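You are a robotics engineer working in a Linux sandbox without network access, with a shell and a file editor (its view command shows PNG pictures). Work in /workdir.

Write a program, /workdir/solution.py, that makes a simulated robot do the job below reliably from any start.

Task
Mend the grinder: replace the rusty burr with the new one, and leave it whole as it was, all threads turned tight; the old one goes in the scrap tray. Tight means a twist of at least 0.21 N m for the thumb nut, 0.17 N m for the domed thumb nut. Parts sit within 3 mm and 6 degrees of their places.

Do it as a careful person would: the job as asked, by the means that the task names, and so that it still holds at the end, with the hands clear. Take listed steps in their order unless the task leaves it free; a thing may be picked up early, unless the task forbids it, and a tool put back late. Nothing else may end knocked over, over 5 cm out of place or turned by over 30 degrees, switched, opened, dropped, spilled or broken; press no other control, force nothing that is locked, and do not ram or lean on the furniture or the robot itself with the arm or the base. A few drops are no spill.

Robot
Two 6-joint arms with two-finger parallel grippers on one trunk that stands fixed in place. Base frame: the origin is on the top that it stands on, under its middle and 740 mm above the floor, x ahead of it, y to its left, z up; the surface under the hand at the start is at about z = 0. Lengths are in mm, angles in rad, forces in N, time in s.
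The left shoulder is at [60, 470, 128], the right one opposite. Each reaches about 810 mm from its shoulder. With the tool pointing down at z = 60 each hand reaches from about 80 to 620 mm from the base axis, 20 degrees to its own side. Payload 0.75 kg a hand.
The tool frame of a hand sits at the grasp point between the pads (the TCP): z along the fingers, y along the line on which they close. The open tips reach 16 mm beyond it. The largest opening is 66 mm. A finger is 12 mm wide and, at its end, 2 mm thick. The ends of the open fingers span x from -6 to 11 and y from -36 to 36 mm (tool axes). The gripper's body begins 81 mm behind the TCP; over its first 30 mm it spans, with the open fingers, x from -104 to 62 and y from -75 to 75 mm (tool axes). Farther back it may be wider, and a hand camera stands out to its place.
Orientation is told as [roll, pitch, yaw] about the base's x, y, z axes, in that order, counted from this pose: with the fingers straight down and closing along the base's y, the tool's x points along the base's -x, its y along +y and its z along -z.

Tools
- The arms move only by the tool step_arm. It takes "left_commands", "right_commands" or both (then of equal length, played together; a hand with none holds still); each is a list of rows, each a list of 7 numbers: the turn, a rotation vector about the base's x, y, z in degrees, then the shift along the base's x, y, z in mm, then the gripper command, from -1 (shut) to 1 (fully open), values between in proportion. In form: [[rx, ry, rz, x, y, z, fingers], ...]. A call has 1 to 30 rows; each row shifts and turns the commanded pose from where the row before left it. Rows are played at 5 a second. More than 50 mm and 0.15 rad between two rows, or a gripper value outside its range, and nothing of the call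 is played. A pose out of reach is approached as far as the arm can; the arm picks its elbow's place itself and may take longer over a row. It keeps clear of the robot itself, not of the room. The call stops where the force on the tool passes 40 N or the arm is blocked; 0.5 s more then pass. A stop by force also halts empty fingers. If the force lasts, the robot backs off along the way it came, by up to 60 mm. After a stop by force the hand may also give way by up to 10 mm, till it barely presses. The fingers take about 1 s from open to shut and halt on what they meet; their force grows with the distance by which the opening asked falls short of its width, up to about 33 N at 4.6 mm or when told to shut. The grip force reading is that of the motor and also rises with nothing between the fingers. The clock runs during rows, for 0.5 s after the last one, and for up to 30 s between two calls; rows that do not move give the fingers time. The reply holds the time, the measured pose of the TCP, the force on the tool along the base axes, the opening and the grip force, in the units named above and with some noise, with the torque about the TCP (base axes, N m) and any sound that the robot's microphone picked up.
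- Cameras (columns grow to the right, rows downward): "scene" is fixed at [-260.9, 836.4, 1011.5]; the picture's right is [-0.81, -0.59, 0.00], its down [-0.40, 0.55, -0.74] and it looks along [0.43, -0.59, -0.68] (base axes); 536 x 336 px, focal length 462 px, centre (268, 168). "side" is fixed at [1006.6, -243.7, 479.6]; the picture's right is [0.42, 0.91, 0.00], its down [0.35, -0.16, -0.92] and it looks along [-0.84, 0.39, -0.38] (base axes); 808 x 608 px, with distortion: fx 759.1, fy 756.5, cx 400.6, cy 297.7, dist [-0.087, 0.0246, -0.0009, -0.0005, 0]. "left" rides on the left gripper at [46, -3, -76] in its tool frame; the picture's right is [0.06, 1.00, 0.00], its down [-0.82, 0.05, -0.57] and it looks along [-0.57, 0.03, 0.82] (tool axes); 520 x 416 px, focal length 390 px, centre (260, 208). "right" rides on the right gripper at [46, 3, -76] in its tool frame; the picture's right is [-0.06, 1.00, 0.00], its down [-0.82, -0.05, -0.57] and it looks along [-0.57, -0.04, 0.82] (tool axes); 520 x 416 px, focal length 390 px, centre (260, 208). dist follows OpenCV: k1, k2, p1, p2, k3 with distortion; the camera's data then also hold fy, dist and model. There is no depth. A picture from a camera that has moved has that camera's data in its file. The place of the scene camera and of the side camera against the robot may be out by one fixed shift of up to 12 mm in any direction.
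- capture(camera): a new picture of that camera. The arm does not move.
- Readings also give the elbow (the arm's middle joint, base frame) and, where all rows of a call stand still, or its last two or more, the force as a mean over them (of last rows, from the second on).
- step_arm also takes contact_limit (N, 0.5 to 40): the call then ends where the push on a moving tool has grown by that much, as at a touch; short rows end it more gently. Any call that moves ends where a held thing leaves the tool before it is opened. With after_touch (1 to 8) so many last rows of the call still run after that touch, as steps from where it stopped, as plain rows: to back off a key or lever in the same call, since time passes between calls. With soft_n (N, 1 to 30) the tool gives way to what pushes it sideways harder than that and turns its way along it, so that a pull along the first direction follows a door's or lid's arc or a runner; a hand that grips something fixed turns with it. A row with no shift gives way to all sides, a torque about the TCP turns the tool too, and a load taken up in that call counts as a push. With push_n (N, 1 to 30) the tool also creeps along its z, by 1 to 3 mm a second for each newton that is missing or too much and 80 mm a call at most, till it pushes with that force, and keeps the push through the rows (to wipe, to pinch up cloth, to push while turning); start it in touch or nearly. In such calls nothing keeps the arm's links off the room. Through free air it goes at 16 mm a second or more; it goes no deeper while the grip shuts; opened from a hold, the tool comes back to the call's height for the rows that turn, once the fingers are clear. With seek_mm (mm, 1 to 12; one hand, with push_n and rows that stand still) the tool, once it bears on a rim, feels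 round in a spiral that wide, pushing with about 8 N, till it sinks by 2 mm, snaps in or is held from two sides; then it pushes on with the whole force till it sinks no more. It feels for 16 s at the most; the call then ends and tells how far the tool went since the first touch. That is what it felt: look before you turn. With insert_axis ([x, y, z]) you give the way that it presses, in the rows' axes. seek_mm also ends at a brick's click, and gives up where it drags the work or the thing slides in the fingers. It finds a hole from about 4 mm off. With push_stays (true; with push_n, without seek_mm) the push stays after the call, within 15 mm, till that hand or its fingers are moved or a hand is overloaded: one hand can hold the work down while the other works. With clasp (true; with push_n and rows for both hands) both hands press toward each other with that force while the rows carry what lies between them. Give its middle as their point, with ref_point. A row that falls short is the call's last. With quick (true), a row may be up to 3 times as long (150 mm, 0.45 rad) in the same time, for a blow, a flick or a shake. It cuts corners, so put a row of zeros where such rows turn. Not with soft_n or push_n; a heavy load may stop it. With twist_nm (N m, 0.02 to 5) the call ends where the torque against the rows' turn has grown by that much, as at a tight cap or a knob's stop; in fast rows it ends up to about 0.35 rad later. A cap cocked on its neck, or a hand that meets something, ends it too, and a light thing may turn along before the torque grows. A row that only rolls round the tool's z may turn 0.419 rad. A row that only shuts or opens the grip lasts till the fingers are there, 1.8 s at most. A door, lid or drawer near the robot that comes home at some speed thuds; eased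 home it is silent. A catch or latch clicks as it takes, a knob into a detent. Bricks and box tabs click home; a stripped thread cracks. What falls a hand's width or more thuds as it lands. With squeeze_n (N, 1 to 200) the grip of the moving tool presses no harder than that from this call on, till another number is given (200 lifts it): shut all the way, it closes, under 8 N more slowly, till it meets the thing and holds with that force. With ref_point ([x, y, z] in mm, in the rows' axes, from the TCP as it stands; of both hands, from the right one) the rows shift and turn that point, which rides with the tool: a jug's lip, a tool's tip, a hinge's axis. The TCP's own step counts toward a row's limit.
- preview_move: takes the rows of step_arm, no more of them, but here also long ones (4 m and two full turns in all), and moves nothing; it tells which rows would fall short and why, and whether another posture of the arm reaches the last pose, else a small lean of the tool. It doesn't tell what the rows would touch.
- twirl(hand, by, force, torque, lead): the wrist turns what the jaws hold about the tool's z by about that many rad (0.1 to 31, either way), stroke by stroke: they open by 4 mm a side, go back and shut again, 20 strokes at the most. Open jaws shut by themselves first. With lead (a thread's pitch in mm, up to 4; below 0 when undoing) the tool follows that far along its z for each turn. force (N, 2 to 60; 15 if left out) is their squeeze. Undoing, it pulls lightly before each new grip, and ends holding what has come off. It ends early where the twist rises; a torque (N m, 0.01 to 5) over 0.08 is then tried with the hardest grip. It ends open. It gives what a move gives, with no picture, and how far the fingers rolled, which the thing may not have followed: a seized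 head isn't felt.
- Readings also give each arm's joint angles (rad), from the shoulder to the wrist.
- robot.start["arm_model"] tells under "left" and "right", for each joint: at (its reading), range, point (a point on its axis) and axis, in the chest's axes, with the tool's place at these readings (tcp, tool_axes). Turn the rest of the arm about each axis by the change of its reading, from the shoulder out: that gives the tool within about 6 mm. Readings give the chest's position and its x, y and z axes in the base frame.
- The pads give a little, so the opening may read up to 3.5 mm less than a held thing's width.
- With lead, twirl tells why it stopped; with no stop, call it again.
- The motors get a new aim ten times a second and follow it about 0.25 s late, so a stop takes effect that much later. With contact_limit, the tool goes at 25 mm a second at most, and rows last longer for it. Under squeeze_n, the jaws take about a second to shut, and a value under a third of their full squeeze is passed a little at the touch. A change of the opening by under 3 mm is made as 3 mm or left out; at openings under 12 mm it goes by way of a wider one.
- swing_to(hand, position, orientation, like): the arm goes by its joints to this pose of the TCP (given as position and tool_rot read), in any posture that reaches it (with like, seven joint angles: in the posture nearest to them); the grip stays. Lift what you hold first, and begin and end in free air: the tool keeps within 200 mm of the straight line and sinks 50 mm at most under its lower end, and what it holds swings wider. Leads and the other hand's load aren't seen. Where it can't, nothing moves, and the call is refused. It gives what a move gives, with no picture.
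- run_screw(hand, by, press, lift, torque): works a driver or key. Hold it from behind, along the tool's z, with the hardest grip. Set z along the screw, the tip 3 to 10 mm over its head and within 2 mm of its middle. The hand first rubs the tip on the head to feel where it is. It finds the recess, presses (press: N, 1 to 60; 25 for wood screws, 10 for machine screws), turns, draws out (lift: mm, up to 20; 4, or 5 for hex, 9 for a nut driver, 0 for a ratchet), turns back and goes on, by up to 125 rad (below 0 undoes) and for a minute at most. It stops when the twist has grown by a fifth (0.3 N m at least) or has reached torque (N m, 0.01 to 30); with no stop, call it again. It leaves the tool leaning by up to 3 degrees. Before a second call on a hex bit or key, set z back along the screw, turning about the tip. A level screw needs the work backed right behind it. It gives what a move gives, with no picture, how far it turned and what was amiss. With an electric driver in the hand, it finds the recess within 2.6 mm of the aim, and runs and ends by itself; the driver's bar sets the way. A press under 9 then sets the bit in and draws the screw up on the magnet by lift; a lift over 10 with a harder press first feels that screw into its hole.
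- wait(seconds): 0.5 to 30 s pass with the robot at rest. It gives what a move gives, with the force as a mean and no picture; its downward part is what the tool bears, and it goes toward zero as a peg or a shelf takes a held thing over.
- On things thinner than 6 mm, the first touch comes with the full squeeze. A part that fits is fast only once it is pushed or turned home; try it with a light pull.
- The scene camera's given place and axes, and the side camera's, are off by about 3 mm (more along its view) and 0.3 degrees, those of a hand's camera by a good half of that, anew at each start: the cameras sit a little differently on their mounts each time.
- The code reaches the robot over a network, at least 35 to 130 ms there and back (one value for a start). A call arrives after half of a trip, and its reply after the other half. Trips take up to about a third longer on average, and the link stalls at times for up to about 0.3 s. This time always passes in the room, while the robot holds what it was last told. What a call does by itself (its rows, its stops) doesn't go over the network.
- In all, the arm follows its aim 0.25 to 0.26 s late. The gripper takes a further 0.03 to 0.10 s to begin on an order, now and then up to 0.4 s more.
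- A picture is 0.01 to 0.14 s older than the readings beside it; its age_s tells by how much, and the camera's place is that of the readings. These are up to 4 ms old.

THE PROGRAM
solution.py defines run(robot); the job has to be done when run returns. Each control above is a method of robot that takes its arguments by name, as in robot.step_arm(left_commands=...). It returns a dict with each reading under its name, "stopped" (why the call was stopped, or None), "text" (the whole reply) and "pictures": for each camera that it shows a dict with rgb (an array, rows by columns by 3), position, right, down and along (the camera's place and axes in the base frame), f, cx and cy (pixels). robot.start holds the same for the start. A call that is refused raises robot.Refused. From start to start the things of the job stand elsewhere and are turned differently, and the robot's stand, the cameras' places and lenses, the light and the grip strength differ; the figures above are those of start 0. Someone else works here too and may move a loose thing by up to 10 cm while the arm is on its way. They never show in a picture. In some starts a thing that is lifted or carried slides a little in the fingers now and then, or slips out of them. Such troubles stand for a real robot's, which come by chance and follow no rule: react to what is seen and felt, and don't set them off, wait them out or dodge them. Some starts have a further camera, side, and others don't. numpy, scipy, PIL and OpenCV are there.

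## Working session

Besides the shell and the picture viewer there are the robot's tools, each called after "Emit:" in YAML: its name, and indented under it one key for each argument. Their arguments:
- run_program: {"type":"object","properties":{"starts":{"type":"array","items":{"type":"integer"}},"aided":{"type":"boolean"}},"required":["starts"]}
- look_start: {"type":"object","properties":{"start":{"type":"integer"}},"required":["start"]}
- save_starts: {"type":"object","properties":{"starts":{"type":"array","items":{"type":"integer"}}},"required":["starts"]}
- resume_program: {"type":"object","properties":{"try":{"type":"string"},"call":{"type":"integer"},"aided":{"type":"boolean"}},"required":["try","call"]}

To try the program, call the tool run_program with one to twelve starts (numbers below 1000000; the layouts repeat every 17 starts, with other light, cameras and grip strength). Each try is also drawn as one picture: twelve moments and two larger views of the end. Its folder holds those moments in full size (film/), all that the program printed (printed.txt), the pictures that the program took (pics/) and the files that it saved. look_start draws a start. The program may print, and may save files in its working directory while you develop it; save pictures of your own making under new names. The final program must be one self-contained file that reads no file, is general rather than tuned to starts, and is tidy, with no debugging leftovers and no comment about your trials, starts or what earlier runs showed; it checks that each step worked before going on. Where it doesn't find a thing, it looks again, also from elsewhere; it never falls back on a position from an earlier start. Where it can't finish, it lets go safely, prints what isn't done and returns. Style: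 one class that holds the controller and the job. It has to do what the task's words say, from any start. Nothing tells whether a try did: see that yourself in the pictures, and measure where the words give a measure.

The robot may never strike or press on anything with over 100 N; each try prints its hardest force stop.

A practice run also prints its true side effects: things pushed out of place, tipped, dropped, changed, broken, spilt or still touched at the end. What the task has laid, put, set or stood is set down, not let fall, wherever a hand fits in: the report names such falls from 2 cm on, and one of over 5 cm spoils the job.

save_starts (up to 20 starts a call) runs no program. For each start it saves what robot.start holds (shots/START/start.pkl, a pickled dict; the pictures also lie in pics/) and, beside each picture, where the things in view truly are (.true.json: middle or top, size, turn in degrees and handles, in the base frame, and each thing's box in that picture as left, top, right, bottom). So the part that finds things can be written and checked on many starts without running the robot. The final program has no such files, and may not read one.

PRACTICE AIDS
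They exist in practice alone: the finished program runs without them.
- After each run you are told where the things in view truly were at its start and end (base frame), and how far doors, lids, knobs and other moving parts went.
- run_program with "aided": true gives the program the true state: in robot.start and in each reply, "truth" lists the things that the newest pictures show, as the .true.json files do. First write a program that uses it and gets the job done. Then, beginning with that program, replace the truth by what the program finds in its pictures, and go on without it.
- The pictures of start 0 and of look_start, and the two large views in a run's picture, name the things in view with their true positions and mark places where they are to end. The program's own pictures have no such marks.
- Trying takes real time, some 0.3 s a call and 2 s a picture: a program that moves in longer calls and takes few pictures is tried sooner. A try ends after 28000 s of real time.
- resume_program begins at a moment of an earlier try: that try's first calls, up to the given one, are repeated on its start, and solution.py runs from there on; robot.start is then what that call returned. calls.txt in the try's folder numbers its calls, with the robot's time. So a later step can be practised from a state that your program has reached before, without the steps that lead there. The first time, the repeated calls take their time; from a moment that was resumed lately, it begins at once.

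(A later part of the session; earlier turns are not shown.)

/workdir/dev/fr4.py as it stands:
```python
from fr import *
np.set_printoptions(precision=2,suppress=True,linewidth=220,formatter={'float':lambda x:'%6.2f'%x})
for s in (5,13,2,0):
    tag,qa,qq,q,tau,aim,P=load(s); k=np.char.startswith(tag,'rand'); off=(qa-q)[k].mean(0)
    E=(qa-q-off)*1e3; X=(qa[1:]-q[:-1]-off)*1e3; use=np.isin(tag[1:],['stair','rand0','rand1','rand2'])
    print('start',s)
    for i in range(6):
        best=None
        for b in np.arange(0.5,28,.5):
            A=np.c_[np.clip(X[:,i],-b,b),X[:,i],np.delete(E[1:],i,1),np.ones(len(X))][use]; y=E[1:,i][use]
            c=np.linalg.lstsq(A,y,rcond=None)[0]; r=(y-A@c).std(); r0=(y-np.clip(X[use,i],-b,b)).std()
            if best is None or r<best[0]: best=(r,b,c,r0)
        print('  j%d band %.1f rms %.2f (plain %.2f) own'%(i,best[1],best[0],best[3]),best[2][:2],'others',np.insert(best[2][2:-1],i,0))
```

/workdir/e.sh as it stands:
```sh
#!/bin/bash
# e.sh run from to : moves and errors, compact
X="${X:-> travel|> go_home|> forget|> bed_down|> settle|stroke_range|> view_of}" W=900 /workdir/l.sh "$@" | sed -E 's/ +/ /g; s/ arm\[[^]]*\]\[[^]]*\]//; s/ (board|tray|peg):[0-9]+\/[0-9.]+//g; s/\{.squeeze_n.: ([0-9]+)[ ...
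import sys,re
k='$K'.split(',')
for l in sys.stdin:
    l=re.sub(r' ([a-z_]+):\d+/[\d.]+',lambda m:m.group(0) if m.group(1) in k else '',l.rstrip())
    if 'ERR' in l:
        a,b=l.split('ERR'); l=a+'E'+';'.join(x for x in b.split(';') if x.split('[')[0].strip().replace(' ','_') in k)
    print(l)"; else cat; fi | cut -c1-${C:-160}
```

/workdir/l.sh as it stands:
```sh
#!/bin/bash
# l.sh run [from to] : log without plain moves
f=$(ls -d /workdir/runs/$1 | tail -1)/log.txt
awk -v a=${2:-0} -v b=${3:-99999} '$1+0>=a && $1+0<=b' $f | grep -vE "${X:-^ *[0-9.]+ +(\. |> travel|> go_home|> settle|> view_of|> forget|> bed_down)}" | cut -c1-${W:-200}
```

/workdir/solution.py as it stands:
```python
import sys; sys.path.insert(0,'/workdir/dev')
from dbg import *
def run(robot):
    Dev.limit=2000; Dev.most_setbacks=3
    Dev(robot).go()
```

```bash
cd /workdir && sed -i 's|; s/-0\\.0/0/g||' e.sh && grep "====" runs/011_start5/log.txt | cut -c1-90 | sed -n 8,13p; K=body,new_burr,ring ./e.sh 011_start5 0 9999 | awk '/step 8 /{p=1} p{print} /step 9 /{exit}' | sed -E 's/ T[-0-9.]+//' | grep -v "> sink" | cut -c1-130 | tail -75
```

```text
 720.0 ==== step 7 call 489 wall 1307 cpu 41: put the rusty burr in the tray
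 779.2 ==== step 8 call 537 wall 1413 cpu 45: put on the new burr
 915.2 ==== step 9 call 671 wall 1784 cpu 52: put on the ring
 993.1 ==== step 10 call 746 wall 1918 cpu 56: put on the hopper
1435.5 ==== step 11 call 1191 wall 3170 cpu 84: put on the first nut
 849.6 . l2 [342.4 88.9 179.3] y-50 l1 F[2.5 -5.2 2.7] w32.4
 849.6 #117 l body:159/0.91 new_burr:180/0.80 E body[0.7 1.2 -0.0] y-0.1; new burr[-0.6 2.4 1.1] t0/1
 851.2 . l4 [344.1 88.5 179.9] y-50 l2 F[4.7 -7.7 4.9] w32.4
 852.6 . l4 [342.6 88.9 177.5] y-51 l2 F[-0.7 -0.6 5.4] w32.4
 854.0 . l4 [342.5 88.7 175.6] y-51 l2 F[-1.4 1.8 7.0] w32.4
 855.4 . l4 [342.6 88.8 171.9] y-50 l1 F[-4.5 5.3 5.7] w32.4
 856.8 . l4 [342.4 88.7 171.8] y-50 l2 F[5.0 -7.8 7.5] w32.4
 858.2 . l4 [342.2 88.6 171.1] y-51 l2 F[-1.0 0.5 12.7] w32.4
 858.2 < sink = False
 858.2 #118 l body:161/0.89 new_burr:179/0.77 E body[0.8 2.1 -0.0] y-0.1; new burr[-0.6 2.2 1.1] t1/2
 859.5 . l2 [341.8 88.5 170.5] y-50 l2 F[5.1 -7.4 2.3] w32.4
 860.5 . l2 [342.0 88.5 171.2] y-50 l2 F[-3.1 1.7 -6.3] w32.4
 861.5 . l2 [342.2 88.4 171.7] y-51 l2 F[-6.7 6.3 -9.2] w32.4
 862.5 . l2 [342.0 88.5 172.8] y-51 l2 F[-5.2 6.3 -10.0] w32.4
 863.5 . l2 [342.4 88.8 176.9] y-51 l3 F[1.9 -7.1 -2.4] w32.4
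 864.5 . l2 [342.5 88.8 176.6] y-50 l3 F[0.1 -2.6 7.4] w32.4
 864.5 #119 l body:163/0.88 new_burr:179/0.80 E body[0.8 1.9 -0.0] y-0.0; new burr[-1.0 2.6 1.4] t0/1
 865.8 . l2 [342.8 89.2 173.2] y-50 l3 F[-5.5 4.4 0.1] w32.4
 866.8 . l2 [342.8 89.1 173.3] y-50 l3 F[-8.7 11.3 -7.7] w32.4
 867.8 . l2 [342.9 89.0 174.3] y-50 l3 F[-8.9 12.2 -8.0] w32.4
 868.8 . l2 [342.9 89.2 177.4] y-51 l3 F[-11.6 16.5 -8.6] w32.4
 869.8 . l2 [342.7 88.7 176.0] y-51 l3 F[2.6 -1.1 7.6] w32.4
 870.8 . l2 [342.8 88.7 175.9] y-50 l3 F[-7.2 12.0 -1.8] w32.4
 870.8 #120 l body:163/0.89 new_burr:179/0.81 E body[1.0 1.8 -0.0] y-0.0; new burr[-0.9 2.3 1.7] t0/1
 872.0 . l2 [342.6 88.9 175.5] y-50 l3 F[0.6 0.3 8.9] w32.4
 873.0 . l2 [342.7 89.3 174.6] y-50 l3 F[0.4 0.8 7.0] w32.4
 874.0 . l2 [342.8 89.1 174.6] y-51 l3 F[-11.1 16.3 -4.9] w32.4
 875.0 . l2 [343.8 88.5 175.3] y-50 l3 F[-14.3 22.3 -8.5] w32.4
 876.0 . l2 [343.4 88.4 175.0] y-50 l3 F[0.0 1.8 6.5] w32.4
 877.0 . l2 [342.7 88.3 173.6] y-50 l3 F[7.2 -7.9 4.0] w32.4
 877.0 #121 l body:163/0.90 new_burr:179/0.82 E body[0.2 2.5 -0.0] y0.1; new burr[-1.1 2.8 0.6] t0/1
 878.7 . l4 [341.9 87.8 172.2] y-50 l3 F[1.2 -0.2 5.8] w32.4
 880.1 . l4 [342.0 87.8 172.1] y-50 l3 F[-2.1 4.1 8.0] w32.4
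 881.5 . l4 [342.1 87.8 172.1] y-50 l3 F[-7.8 9.3 3.1] w32.4
 882.9 . l4 [342.2 87.8 172.0] y-51 l3 F[-6.3 6.9 6.2] w32.4
 884.3 . l4 [342.3 87.7 172.0] y-51 l3 F[-10.4 12.3 3.7] w32.4
 885.7 . l4 [342.5 87.9 171.7] y-50 l3 F[-11.9 13.8 5.2] w32.4
 887.1 . l4 [342.8 88.2 165.8] y-50 l3 F[-2.7 2.4 7.3] w32.4
 887.1 < sink = True
 887.1 #122 l body:159/0.86 new_burr:179/0.79 E body[0.4 2.4 -0.0] y0.0; new burr[-1.1 3.7 0.6] t1/2
 888.8 . l4 [342.1 88.2 157.7] y-50 l3 F[2.3 -5.1 6.1] w32.4
 890.2 . l4 [342.4 87.9 154.0] y-50 l3 F[0.3 -6.1 7.5] w32.4
 891.6 . l4 [342.1 87.9 148.4] y-50 l4 F[1.2 -5.6 6.9] w32.4
 893.0 . l4 [342.4 88.0 141.1] y-50 l4 F[-5.2 1.6 6.5] w32.4
 893.0 < sink = True
 893.0 #123 l body:191/0.81 new_burr:158/0.75 E body[0.5 3.4 -0.0] y0.0; new burr[-0.8 4.1 1.0] t1/1
 894.6 . l4 [342.9 88.1 130.2] y-51 l2 F[-11.8 12.5 3.0] w32.4
 896.0 . l4 [343.5 88.0 126.0] y-51 l3 F[-4.9 3.6 7.9] w32.4
 897.4 . l4 [343.4 88.1 116.7] y-50 l3 F[-4.8 2.5 7.8] w32.4
 897.4 < sink = True
 897.4 #124 l body:223/0.77 new_burr:156/0.72 E body[-0.4 3.3 -0.0] y0.0; new burr[-0.6 3.9 1.2] t1/1
 899.1 . l4 [343.6 87.7 109.6] y-50 l2 F[-12.7 14.6 2.7] w32.4
 899.1 < sink = True
 899.1 #125 l body:219/0.73 new_burr:157/0.74 E body[-0.2 3.3 -0.0] y0.0; new burr[-0.5 4.7 1.7] t0/0
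 900.3 . l2 [343.9 87.6 109.0] y-51 l1 F[-16.6 19.6 3.4] w32.4
 900.3 #126 l body:215/0.75 new_burr:157/0.72 E body[-0.1 3.3 -0.0] y0.0; new burr[-0.4 4.7 1.5] t0/0
 901.6 . l2 [344.4 87.2 108.8] y-50 l1 F[-16.8 19.6 1.8] w32.4
 901.6 #127 l body:214/0.77 new_burr:157/0.71 E body[0.0 3.2 -0.0] y-0.1; new burr[-0.2 4.6 1.5] t0/0
 902.8 . l2 [344.4 87.2 108.5] y-50 l1 F[-11.9 11.9 4.9] w32.4
 903.8 . l2 [344.5 87.2 108.5] y-50 l1 F[-10.1 9.6 8.2] w32.4
 903.8 #128 l body:212/0.79 new_burr:159/0.72 E body[0.1 3.2 -0.0] y-0.3; new burr[-0.2 4.7 1.2] t0/0
 905.5 . l4 [344.8 86.8 108.1] y-51 l1 F[-17.5 22.2 7.0] w32.1
 906.9 . l4 [345.4 86.5 108.0] y-51 l1 F[-19.3 24.2 7.2] w32.1
 908.3 . l4 [345.8 86.0 107.5] y-51 l1 F[-7.8 7.8 16.4] w32.1
 908.3 < sink = False
 908.3 > let_go(left, new burr, body)
 908.3 #129 l body:204/0.79 new_burr:156/0.59 E body[0.4 4.1 -0.0] y-0.4; new burr[-0.5 3.9 0.2] t1/0
 909.3 . l1 [345.4 86.2 107.3] y-51 l1 F[-7.2 6.3 6.3] w32.1
 910.3 . l1 [348.3 84.2 107.3] y-51 l2 F[-4.8 5.2 -0.2] w42.0
 911.7 . l4 [350.5 82.4 118.4] y-51 l2 F[-3.5 3.3 -5.1] w42.3
 911.7 #130 l body:230/0.67 new_burr:162/0.66 E body[0.5 4.1 -0.0] y-0.6; new burr[-0.3 4.2 0.5] t2/0
 914.1 . l7 [351.5 82.2 210.1] y-51 l2 F[-5.2 6.8 -6.3] w42.3
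 914.1 #131 l body:243/0.85 new_burr:51/0.66 E body[0.9 3.1 -0.0] y-0.2; new burr[-0.1 3.1 -0.1] t0/0
 915.2 . l1 [350.2 81.9 212.4] y-52 l2 F[-4.7 5.5 -6.5] w42.3
 915.2 ==== step 9 call 671 wall 1784 cpu 52: put on the ringTraceback (most recent call last):
  File "<string>", line 8, in <module>
    print(l)
    ~~~~~^^^
BrokenPipeError: [Errno 32] Broken pipe
```

```bash
cd /workdir && cat dev/fr.py | head -30; sed -n 1,40p runs/008_start5/solution.py; cd dev && python3 fr4.py 2>&1 | head -16
```

```text
import sys; sys.path.insert(0,'/workdir/dev')
from dbg import *
import glob
def load(s):
    h,st,L=pickle.load(open('/workdir/runs/008_start%d/log.pkl'%s,'rb'))
    j=GrinderRepair(Record(start=st)); R=[]
    for tag,aim,r in L:
        j.reply={**st,**r}; q=np.array(r[h+'_joint angles'])[JOINTS]; P=j.reading(h); qq=j.joint_angles(h,P); qa=j.joint_angles(h,aim); J=j.forward(h,qq)[1]
        tau=J.T@np.r_[np.array(r[h+'_force'])*1e-3,r[h+'_wrist_torque']]
        R.append((tag,qa,qq,q,tau,aim,P))
    return [np.array(c) for c in zip(*R)]
if __name__=='__main__':
    W,H=330,230; im=np.full((H*4,W*6,3),255,np.uint8)
    for row,s in enumerate((5,7,2)):
        tag,qa,qq,q,tau,aim,P=load(s); k=np.isin(tag,['stair','wait','roll','grip'])
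        for i in range(6):
            x=(qa[k,i]-qa[0,i])*1e3; y=(qq[k,i]-qa[0,i])*1e3; m=np.abs(x).max()*1.15
            pt=lambda a,b:(int(W*i+W/2+a/m*W/2),int(H*row+H/2-b/m*H/2))
            cv2.line(im,pt(-m,-m),pt(m,m),(200,200,200)); cv2.putText(im,'s%d j%d %.0f'%(s,i,m),(W*i+3,H*row+14),0,.5,(0,0,0))
            for n,(a,b,t) in enumerate(zip(x,y,tag[k])):
                cv2.circle(im,pt(a,b),2,{'stair':(200,0,0),'wait':(0,0,255),'roll':(0,160,0),'grip':(0,160,255)}[t],-1)
                if n: cv2.line(im,pt(x[n-1],y[n-1]),pt(a,b),(220,180,180))
            if row==0:
                x=(qa-qq)[:,i]*1e3; y=tau[:,i]; m=np.abs(x).max()*1.1; my=np.abs(y).max()*1.1
                cv2.putText(im,'tau %.2f vs %.0f'%(my,m),(W*i+3,H*3+14),0,.5,(0,0,0))
                for a,b in zip(x,y): cv2.circle(im,(int(W*i+W/2+a/m*W/2),int(H*3.5-b/my*H/2)),1,(0,0,0),-1)
    cv2.imwrite('v/a.png',im)
import sys; sys.path.insert(0,'/workdir/dev')
from dbg import *
def run(robot):
    j=Dev(robot); L=[]; rng=np.random.default_rng(1)
    tr={t['name']:t for t in robot.start['truth']}; which={340:5,370:13,354:7,343:2,303:0,397:1}[int(tr['spice grinder body']['centre'][0])]
    h,P={5:('left',(300,380,140)),13:('left',(230,20,200)),7:('left',(230,-40,140)),2:('right',(300,-100,200)),0:('right',(330,-190,60)),1:('left',(230,0,200))}[which]
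    o='left' if h=='right' else 'right'
    j.move(o,down(300,-380 if o=='right' else 400,300,0))
    az=j.azimuth(h,P); A=j.arms[h]
    def log(tag): L.append((tag,A.aim.copy(),{k:v for k,v in j.reply.items() if k.startswith(h) or k=='clock'}))
    j.move(h,down(*P[:2],280,az),down(*P,az)); log('start')
    base=A.aim.copy(); q0=j.joint_angles(h,base); F0=j.forward(h,q0)[0]
    def aimq(d): return nudged(base,gap(F0,j.forward(h,q0+d)[0]))
    amp=DEAD_BAND*np.array([3,2.2,2.5,3,3,3])
    tri=lambda x: 2*abs((x+.25)%1-.5)*2-1
    for k in range(72):
        j.play(h,[aimq(amp*-tri(k/36))],rest=0); log('stair')
        if k in(9,27):
            for w in range(3): j.reply=robot.wait(seconds=3); log('wait')
        if k in(45,63):
            a=A.aim
            j.play(h,[a@upright(0,0,0,.4*s) for s in (1,2,3,4,3,2,1,0)]); log('roll')
            j.play(h,[],opening=20,rest=1); j.play(h,[],opening=66,rest=1); log('grip')
    for k in range(60):
        j.play(h,[aimq(amp*rng.uniform(-1,1,6))],rest=k%3); log('rand%d'%(k%3))
    for k in range(10):
        d=rng.normal(size=3)*25; j.move(h,shifted(base,d),base,pace=(5,15,30)[k%3]); log('far')
    pickle.dump((h,robot.start,L),open('log.pkl','wb'))
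start 5
  j0 band 5.5 rms 1.41 (plain 2.34) own [  0.59  -0.05] others [  0.00   0.01  -0.02  -0.22   0.03   0.15]
  j1 band 13.5 rms 1.81 (plain 1.97) own [  0.90   0.03] others [  0.02   0.00  -0.05   0.16   0.11  -0.05]
  j2 band 9.5 rms 1.31 (plain 2.00) own [  0.78   0.10] others [ -0.04  -0.04   0.00  -0.03  -0.14   0.04]
  j3 band 8.0 rms 1.65 (plain 3.21) own [  0.39  -0.02] others [ -0.17   0.04   0.06   0.00   0.02  -0.08]
  j4 band 8.0 rms 1.97 (plain 3.47) own [  0.39   0.07] others [ -0.09   0.08  -0.03   0.01   0.00   0.07]
  j5 band 11.0 rms 2.17 (plain 4.14) own [  0.92  -0.44] others [  0.35  -0.03   0.03  -0.29   0.10   0.00]
start 13
  j0 band 5.0 rms 1.16 (plain 1.60) own [  0.68   0.02] others [  0.00   0.00   0.02  -0.19   0.04   0.14]
  j1 band 21.0 rms 1.83 (plain 2.22) own [  0.70   0.25] others [  0.05   0.00  -0.06  -0.04   0.13   0.04]
  j2 band 10.5 rms 2.89 (plain 4.42) own [  0.61   0.16] others [  0.03  -0.02   0.00   0.27  -0.53  -0.05]
  j3 band 3.5 rms 1.71 (plain 2.02) own [  0.58   0.04] others [ -0.18   0.02   0.03   0.00   0.03  -0.01]
  j4 band 6.5 rms 3.07 (plain 3.88) own [  0.38   0.15] others [  0.18   0.06  -0.20   0.24   0.00  -0.01]
  j5 band 4.5 rms 1.97 (plain 2.28) own [  0.57   0.11] others [  0.30   0.01  -0.04  -0.10   0.02   0.00]
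start 2
  j0 band 2.5 rms 1.10 (plain 1.34) own [  0.49   0.12] others [  0.00   0.00   0.02  -0.18   0.00   0.07]
```

```bash
cd /workdir && python3 dev/fr.py
```

```text
(no output)
```

View /workdir/v/a.png

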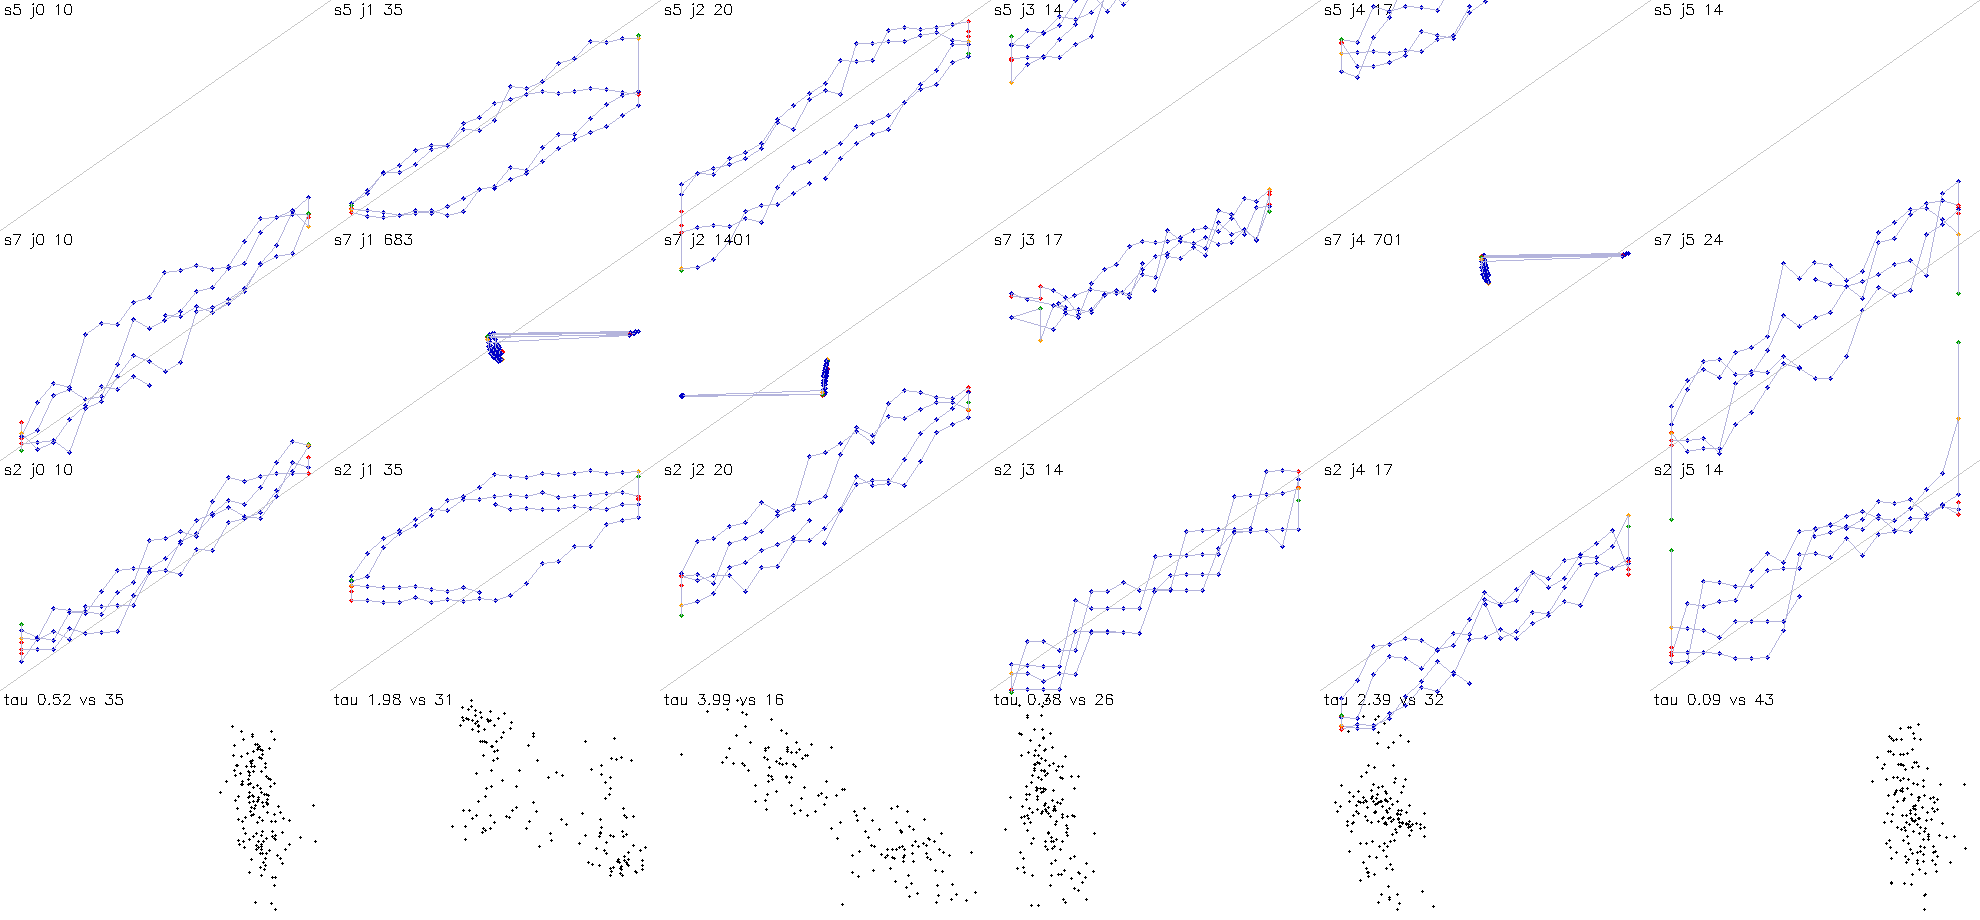

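```bash
cd /workdir && ls && wc -l p*.py dev/*.py && cat build.sh && cat p5_arm.py
```

```text
__pycache__
build.sh
core.py
dev
e.sh
l.sh
m.sh
mont.py
old
p1_geom.py
p2_shapes.py
p3_models.py
p4_pics.py
p5_arm.py
p6_see.py
p7_find.py
p8_plan.py
p9_job.py
pics
runs
shots
solution.py
start0
v
   107 p1_geom.py
   145 p2_shapes.py
    81 p3_models.py
    85 p4_pics.py
   233 p5_arm.py
   230 p6_see.py
   158 p7_find.py
   139 p8_plan.py
   432 p9_job.py
    29 dev/armerr.py
    28 dev/ba0.py
    59 dev/ba1.py
    51 dev/ba2.py
    83 dev/ba3.py
   129 dev/dbg.py
     4 dev/ed.py
    56 dev/fake.py
    27 dev/fr.py
     9 dev/fr2.py
    11 dev/fr3.py
    13 dev/fr4.py
    36 dev/kin.py
    31 dev/off.py
    14 dev/raw.py
    74 dev/shapefit.py
    85 dev/vis.py
  2349 total
#!/bin/bash
cd /workdir; cat p[0-9]_*.py > core.py
# ---------------------------------------------------------------------------- the robot

HANDS = ("left", "right")
JOINTS = [0, 1, 3, 4, 5, 6]
SAG = np.array([0, 10, 12, 0, -3, 0]) * 1e-3
DROOP = np.array([(2, 0, 8), (0, -0.018, 0)])
FULL_OPENING = 66.0
FULL_SQUEEZE = 200
ARM_LENGTH = 606.0
HAND_LENGTH = 200.0
LONGEST_STRETCH = 595.0
WIDEST_TWIST = 2.75
ATTEMPTS = 5
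RUNNING_TWIST = 0.17
TWIST_MARGIN = 0.08
# Offsets (x, y, yaw) to try in turn where a part catches on a ledge.
FEELERS = [np.zeros(3)] + [np.append(size * heading(angle)[:2], 0.012 * np.sin(1.3 * angle))
                           for size, angle in zip(np.linspace(0.6, 1.6, 14), 2.4 * np.arange(14))]


class Setback(Exception):
    """A step went wrong in a way that is worth another try."""


class GrinderRepair:
    """Controller of both arms, the model of the scene, and the job itself."""

    def __init__(self, robot):
        self.robot = robot
        self.reply = robot.start
        self.arms = {hand: self.describe_arm(hand) for hand in HANDS}
        self.things = {}
        self.covariance = np.zeros((0, 0))
        self.keep_off = []
        self.handled = set()
        self.tightened = set()
        for hand in HANDS:
            picture = robot.start["pictures"][hand]
            axes = Rotation.from_matrix(np.array([picture[k] for k in ("right", "down", "along")]).T).as_matrix()
            mount = inverse(self.reading(hand)) @ frame(axes, picture["position"])
            self.add(hand, make_shape())
            self.add(hand + " camera", make_shape())
            self.add(hand + " fingers", make_shape(finger_edges(FULL_OPENING)))
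            self.enter(hand, None, frame(), spread(4, 3, 2.5, 1.5))
            self.enter(hand + " camera", hand, mount, spread(2, 2, 0.2, 0.2))
            self.things[hand + " fingers"].on = hand
        for name in ("board", "peg", "tray", "body", *PARTS):
            self.add(name, PARTS[name].shape if name in PARTS else SHAPES[name])
        for name in ("rusty burr", *ABOVE_THE_BURR):
            self.enter(name, "body", PARTS[name].seat, spread(0.2, 0.1, 0, 0.2))
        self.forget("body")

    # ------------------------------------------------------------------------ kinematics

    def describe_arm(self, hand):
        model, chest = self.reply["arm_model"][hand], np.array(self.reply["chest position"])
        points = np.array(model["point"])[JOINTS] + chest
        axes = Rotation.from_matrix(np.array(model["tool_axes"]).T).as_matrix()
        aim = frame(turn(yaw_of(self.reading(hand)) * UP) @ TOOL_DOWN, self.reading(hand)[:3, 3] + 6 * UP)
        return Record(angles=np.array(model["at"])[JOINTS], points=points, axes=unit(np.array(model["axis"])[JOINTS]),
                      shoulder=points[1], tool=frame(axes, model["tcp"] + chest), aim=aim, slack=np.zeros(6),
                      opening=FULL_OPENING, wide=FULL_OPENING, last_look=self.reading(hand), drag=[5.0], idle=False)

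    def reading(self, hand):
        """The pose of the tool as the motors tell it."""
        axes = Rotation.from_euler("xyz", self.reply[hand + "_tool_rot"]).as_matrix() @ TOOL_DOWN
        return frame(axes, self.reply[hand + "_position"])

    def width(self, hand):
        return self.reply[hand + "_grip_width"]

    def upward_force(self, hand):
        return self.reply[hand + "_force"][2]

    def forward(self, hand, angles):
        """Tool pose and Jacobian at these joint angles."""
        arm, pose, axes, points = self.arms[hand], frame(), [], []
        for point, axis, change in zip(arm.points, arm.axes, angles - arm.angles):
            axes.append(pose[:3, :3] @ axis)
            points.append(carry(pose, point))
            pose = pose @ swung(frame(), axis * change, point)
        pose = pose @ arm.tool
        return pose, np.vstack([np.cross(axes, pose[:3, 3] - points).T, np.transpose(axes)])

    def joint_angles(self, hand, pose):
        """The joint angles for a pose near the present one."""
        angles = np.array(self.reply[hand + "_joint angles"])[JOINTS]
        weights = np.repeat([1, HAND_LENGTH], 3)
        for _ in range(6):
            now, jacobian = self.forward(hand, angles)
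            jacobian = jacobian * weights[:, None]
            angles = angles + np.linalg.solve(jacobian.T @ jacobian + 25 * np.eye(6), jacobian.T @ (gap(now, pose) * weights))
        return angles

    def jacobian(self, hand):
        return self.forward(hand, np.array(self.reply[hand + "_joint angles"])[JOINTS])[1]

    def azimuth(self, hand, place):
        return bearing(np.asarray(place)[:2] - self.arms[hand].shoulder[:2])

    def nearer_hand(self, place):
        return min(HANDS, key=lambda hand: apart(place, self.arms[hand].shoulder))

    def posture(self, hand, poses):
        """The arm's stretch, and the bend and twist of its wrist, at these true tool poses."""
        error = gap(frame(), self.things[hand].pose)
        error = error[:3] + np.cross(error[3:], HAND_LENGTH * UP)
        pointing = poses[..., :3, 2]
        wrist = poses[..., :3, 3] - HAND_LENGTH * pointing - self.arms[hand].shoulder
        out, up = apart(wrist, (0, 0)) - error[0], wrist[..., 2] - error[2]
        stretch, azimuth = np.hypot(out, up), np.arctan2(wrist[..., 1], wrist[..., 0])
        forearm = np.arctan2(out, up) + np.arccos(np.minimum(stretch / ARM_LENGTH, 1))
        outward = pointing[..., 0] * np.cos(azimuth) + pointing[..., 1] * np.sin(azimuth)
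        bend = np.arccos(np.clip(np.sin(forearm) * outward + np.cos(forearm) * pointing[..., 2], -1, 1))
        return Record(out=out, stretch=stretch, bend=bend, azimuth=azimuth, twist=wrap(yaw_of(poses) - azimuth))

    def strain(self, hand, poses):
        """How awkward these true tool poses are for the arm; infinite where it can't take them."""
        arm = self.posture(hand, poses)
        lean = np.degrees(np.arccos(np.clip(-poses[..., 2, 2], -1, 1)))
        cost = (np.maximum(arm.stretch - 540, 0) / 30) ** 2 + (arm.twist / 1.5) ** 2 + lean / 6 + 60 * np.abs(poses[..., 2, 1])
        able = ((arm.out > 110) & (arm.stretch > 215) & (arm.stretch <= LONGEST_STRETCH) & (arm.bend < 2.1) & (arm.bend > 0.35)
                & (np.abs(arm.twist) <= WIDEST_TWIST) & (lean < 56))
        return np.where(able, cost, np.inf)

    def within_reach(self, hand, pose, about=None):
        """The pose, leant outward about a point (the pads, if none is given) as far as the arm's length asks."""
        about = carry(pose, (0, 0, PAD)) if about is None else about
        step = np.radians(0.5) * heading(self.azimuth(hand, about) - np.pi / 2)
        for _ in range(80):
            arm = self.posture(hand, pose)
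            if arm.stretch <= LONGEST_STRETCH and arm.bend < 2.1:
                break
            pose = swung(pose, step, about)
        return pose

    def arm_error(self, hand, place):
        """The arm's error as a six-vector; it turns with the arm about the shoulder."""
        axes = turn(self.azimuth(hand, place) * UP)
        return (gap(frame(), self.things[hand].pose).reshape(2, 3) @ axes.T).ravel()

    def as_read(self, hand, pose):
        """What the motors tell when the tool truly has this pose."""
        return nudged(pose, -self.arm_error(hand, pose[:3, 3]))

    def aim_for(self, hand, reading):
        """The aim at which the sagging arm comes to rest near this reading."""
        return nudged(reading, (DROOP @ turn(self.azimuth(hand, reading[:3, 3]) * UP).T).ravel())

    def dead_band(self, hand):
        """How far each joint's aim may lead before the joint follows; the shoulder's grows with its load."""
        reach = apart(self.reading(hand)[:3, 3], self.arms[hand].shoulder)
        return np.array([3, 5 + 0.031 * reach, 8, 3, 4.5, 4]) * 1e-3

    # ------------------------------------------------------------------------ moving

    def play(self, hand, poses=(), opening=None, rest=0, **options):
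        """Lead the arm's aim through the poses, one a row; returns whether a rise in twist ended that."""
        arm = self.arms[hand]
        arm.opening, arm.idle = arm.opening if opening is None else opening, False
        grip = float(np.clip(2 * arm.opening / FULL_OPENING - 1, -1, 1))
        poses = [arm.aim, *poses]
        poses += poses[-1:] * rest
        for first in range(0, len(poses) - 1, 30):
            batch = poses[first:first + 31]
            steps = [gap(a, b) for a, b in zip(batch, batch[1:])]
            rows = [[*np.degrees(s[3:]).tolist(), *s[:3].tolist(), grip] for s in steps]
            before = self.reading(hand)
            self.reply = self.robot.step_arm(**{hand + "_commands": rows}, **options)
            stop = self.reply["stopped"] or next((key for key in self.reply if "out of reach" in key), None)
            if stop:
                arm.aim, arm.slack = self.reading(hand), SAG.copy()
                if "twist_nm" in options and "torque" in stop:
                    return True
                raise Setback(stop)
            angles = [self.joint_angles(hand, pose) for pose in (batch[-1], batch[0], self.reading(hand), before)]
            band = self.dead_band(hand)
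            arm.aim, arm.slack = batch[-1], np.clip(arm.slack + np.dot((1, -1, -1, 1), angles), -band, band)
        return False

    def path(self, hand, start, goal, pace):
        """Poses along a straight line, turning the way that the wrist's range allows."""
        ends = self.posture(hand, np.array([start, goal]))
        swing = np.diff(ends.twist + ends.azimuth)[0]
        lean = turn_of(turn(-swing * UP) @ goal[:3, :3] @ start[:3, :3].T)
        shift = goal[:3, 3] - start[:3, 3]
        count = int(max(np.linalg.norm(shift) / pace, (abs(swing) + np.linalg.norm(lean)) / 0.13)) + 1
        return [frame(turn(s * swing * UP) @ turn(s * lean) @ start[:3, :3], start[:3, 3] + s * shift)
                for s in np.arange(1, count + 1) / count]

    def move(self, hand, *goals, pace=32, opening=None):
        """Pass through these true tool poses, to within some millimetres."""
        poses = [self.arms[hand].aim]
        for goal in goals:
            poses += self.path(hand, poses[-1], self.aim_for(hand, self.as_read(hand, goal)), pace)
        self.play(hand, poses[1:], opening)
        miss = gap(self.where(hand), goals[-1])
        if np.linalg.norm(miss[:3]) > 20 or np.linalg.norm(miss[3:]) > 0.08:
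            self.arms[hand].aim = self.aim_for(hand, self.reading(hand))
            self.settle(hand, goals[-1], 4, 6, pace=15)

    def glide(self, hand, goal, pace=5):
        """Go straight to a true pose close by, first taking up the dead band of each joint that has to move."""
        arm = self.arms[hand]
        need = self.joint_angles(hand, self.as_read(hand, goal)) - self.joint_angles(hand, self.reading(hand))
        take_up = np.clip(need / 0.002, -1, 1) ** 2 * (np.sign(need) * self.dead_band(hand) - arm.slack)
        start = nudged(arm.aim, self.jacobian(hand) @ (0.85 * take_up))
        aim = nudged(start, gap(self.where(hand), goal))
        self.play(hand, self.path(hand, start, aim, pace), rest=1)

    def settle(self, hand, goal, level=0.5, height=1.5, pace=8):
        """Bring the tool to a true pose close by, to within so much sideways and in height."""
        for _ in range(6):
            miss = gap(self.where(hand), goal)
            if np.hypot(*miss[:2]) < level and abs(miss[2]) < height and np.linalg.norm(miss[3:]) < 0.01 + 0.01 * level:
                return
            self.glide(hand, goal, pace)
            if self.upward_force(hand) > 22:
                raise Setback("the hand has met something")

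    def ease(self, hand, up=0.0):
        """Keep the arm where it is, with no joint straining against its friction."""
        arm = self.arms[hand]
        self.play(hand, [raised(nudged(arm.aim, -self.jacobian(hand) @ arm.slack), up)])

    def shut(self, hand, squeeze):
        self.play(hand, opening=0, rest=1, squeeze_n=squeeze)

    def roll(self, hand, by, opening=None, step=0.4, **options):
        """Open or shut the fingers, then roll about the tool's axis; a positive angle undoes a nut."""
        aim, count = self.arms[hand].aim, int(abs(by) / step) + 1
        return self.play(hand, [aim @ upright(0, 0, 0, -by * i / count) for i in range(count + 1)], opening, **options)
```

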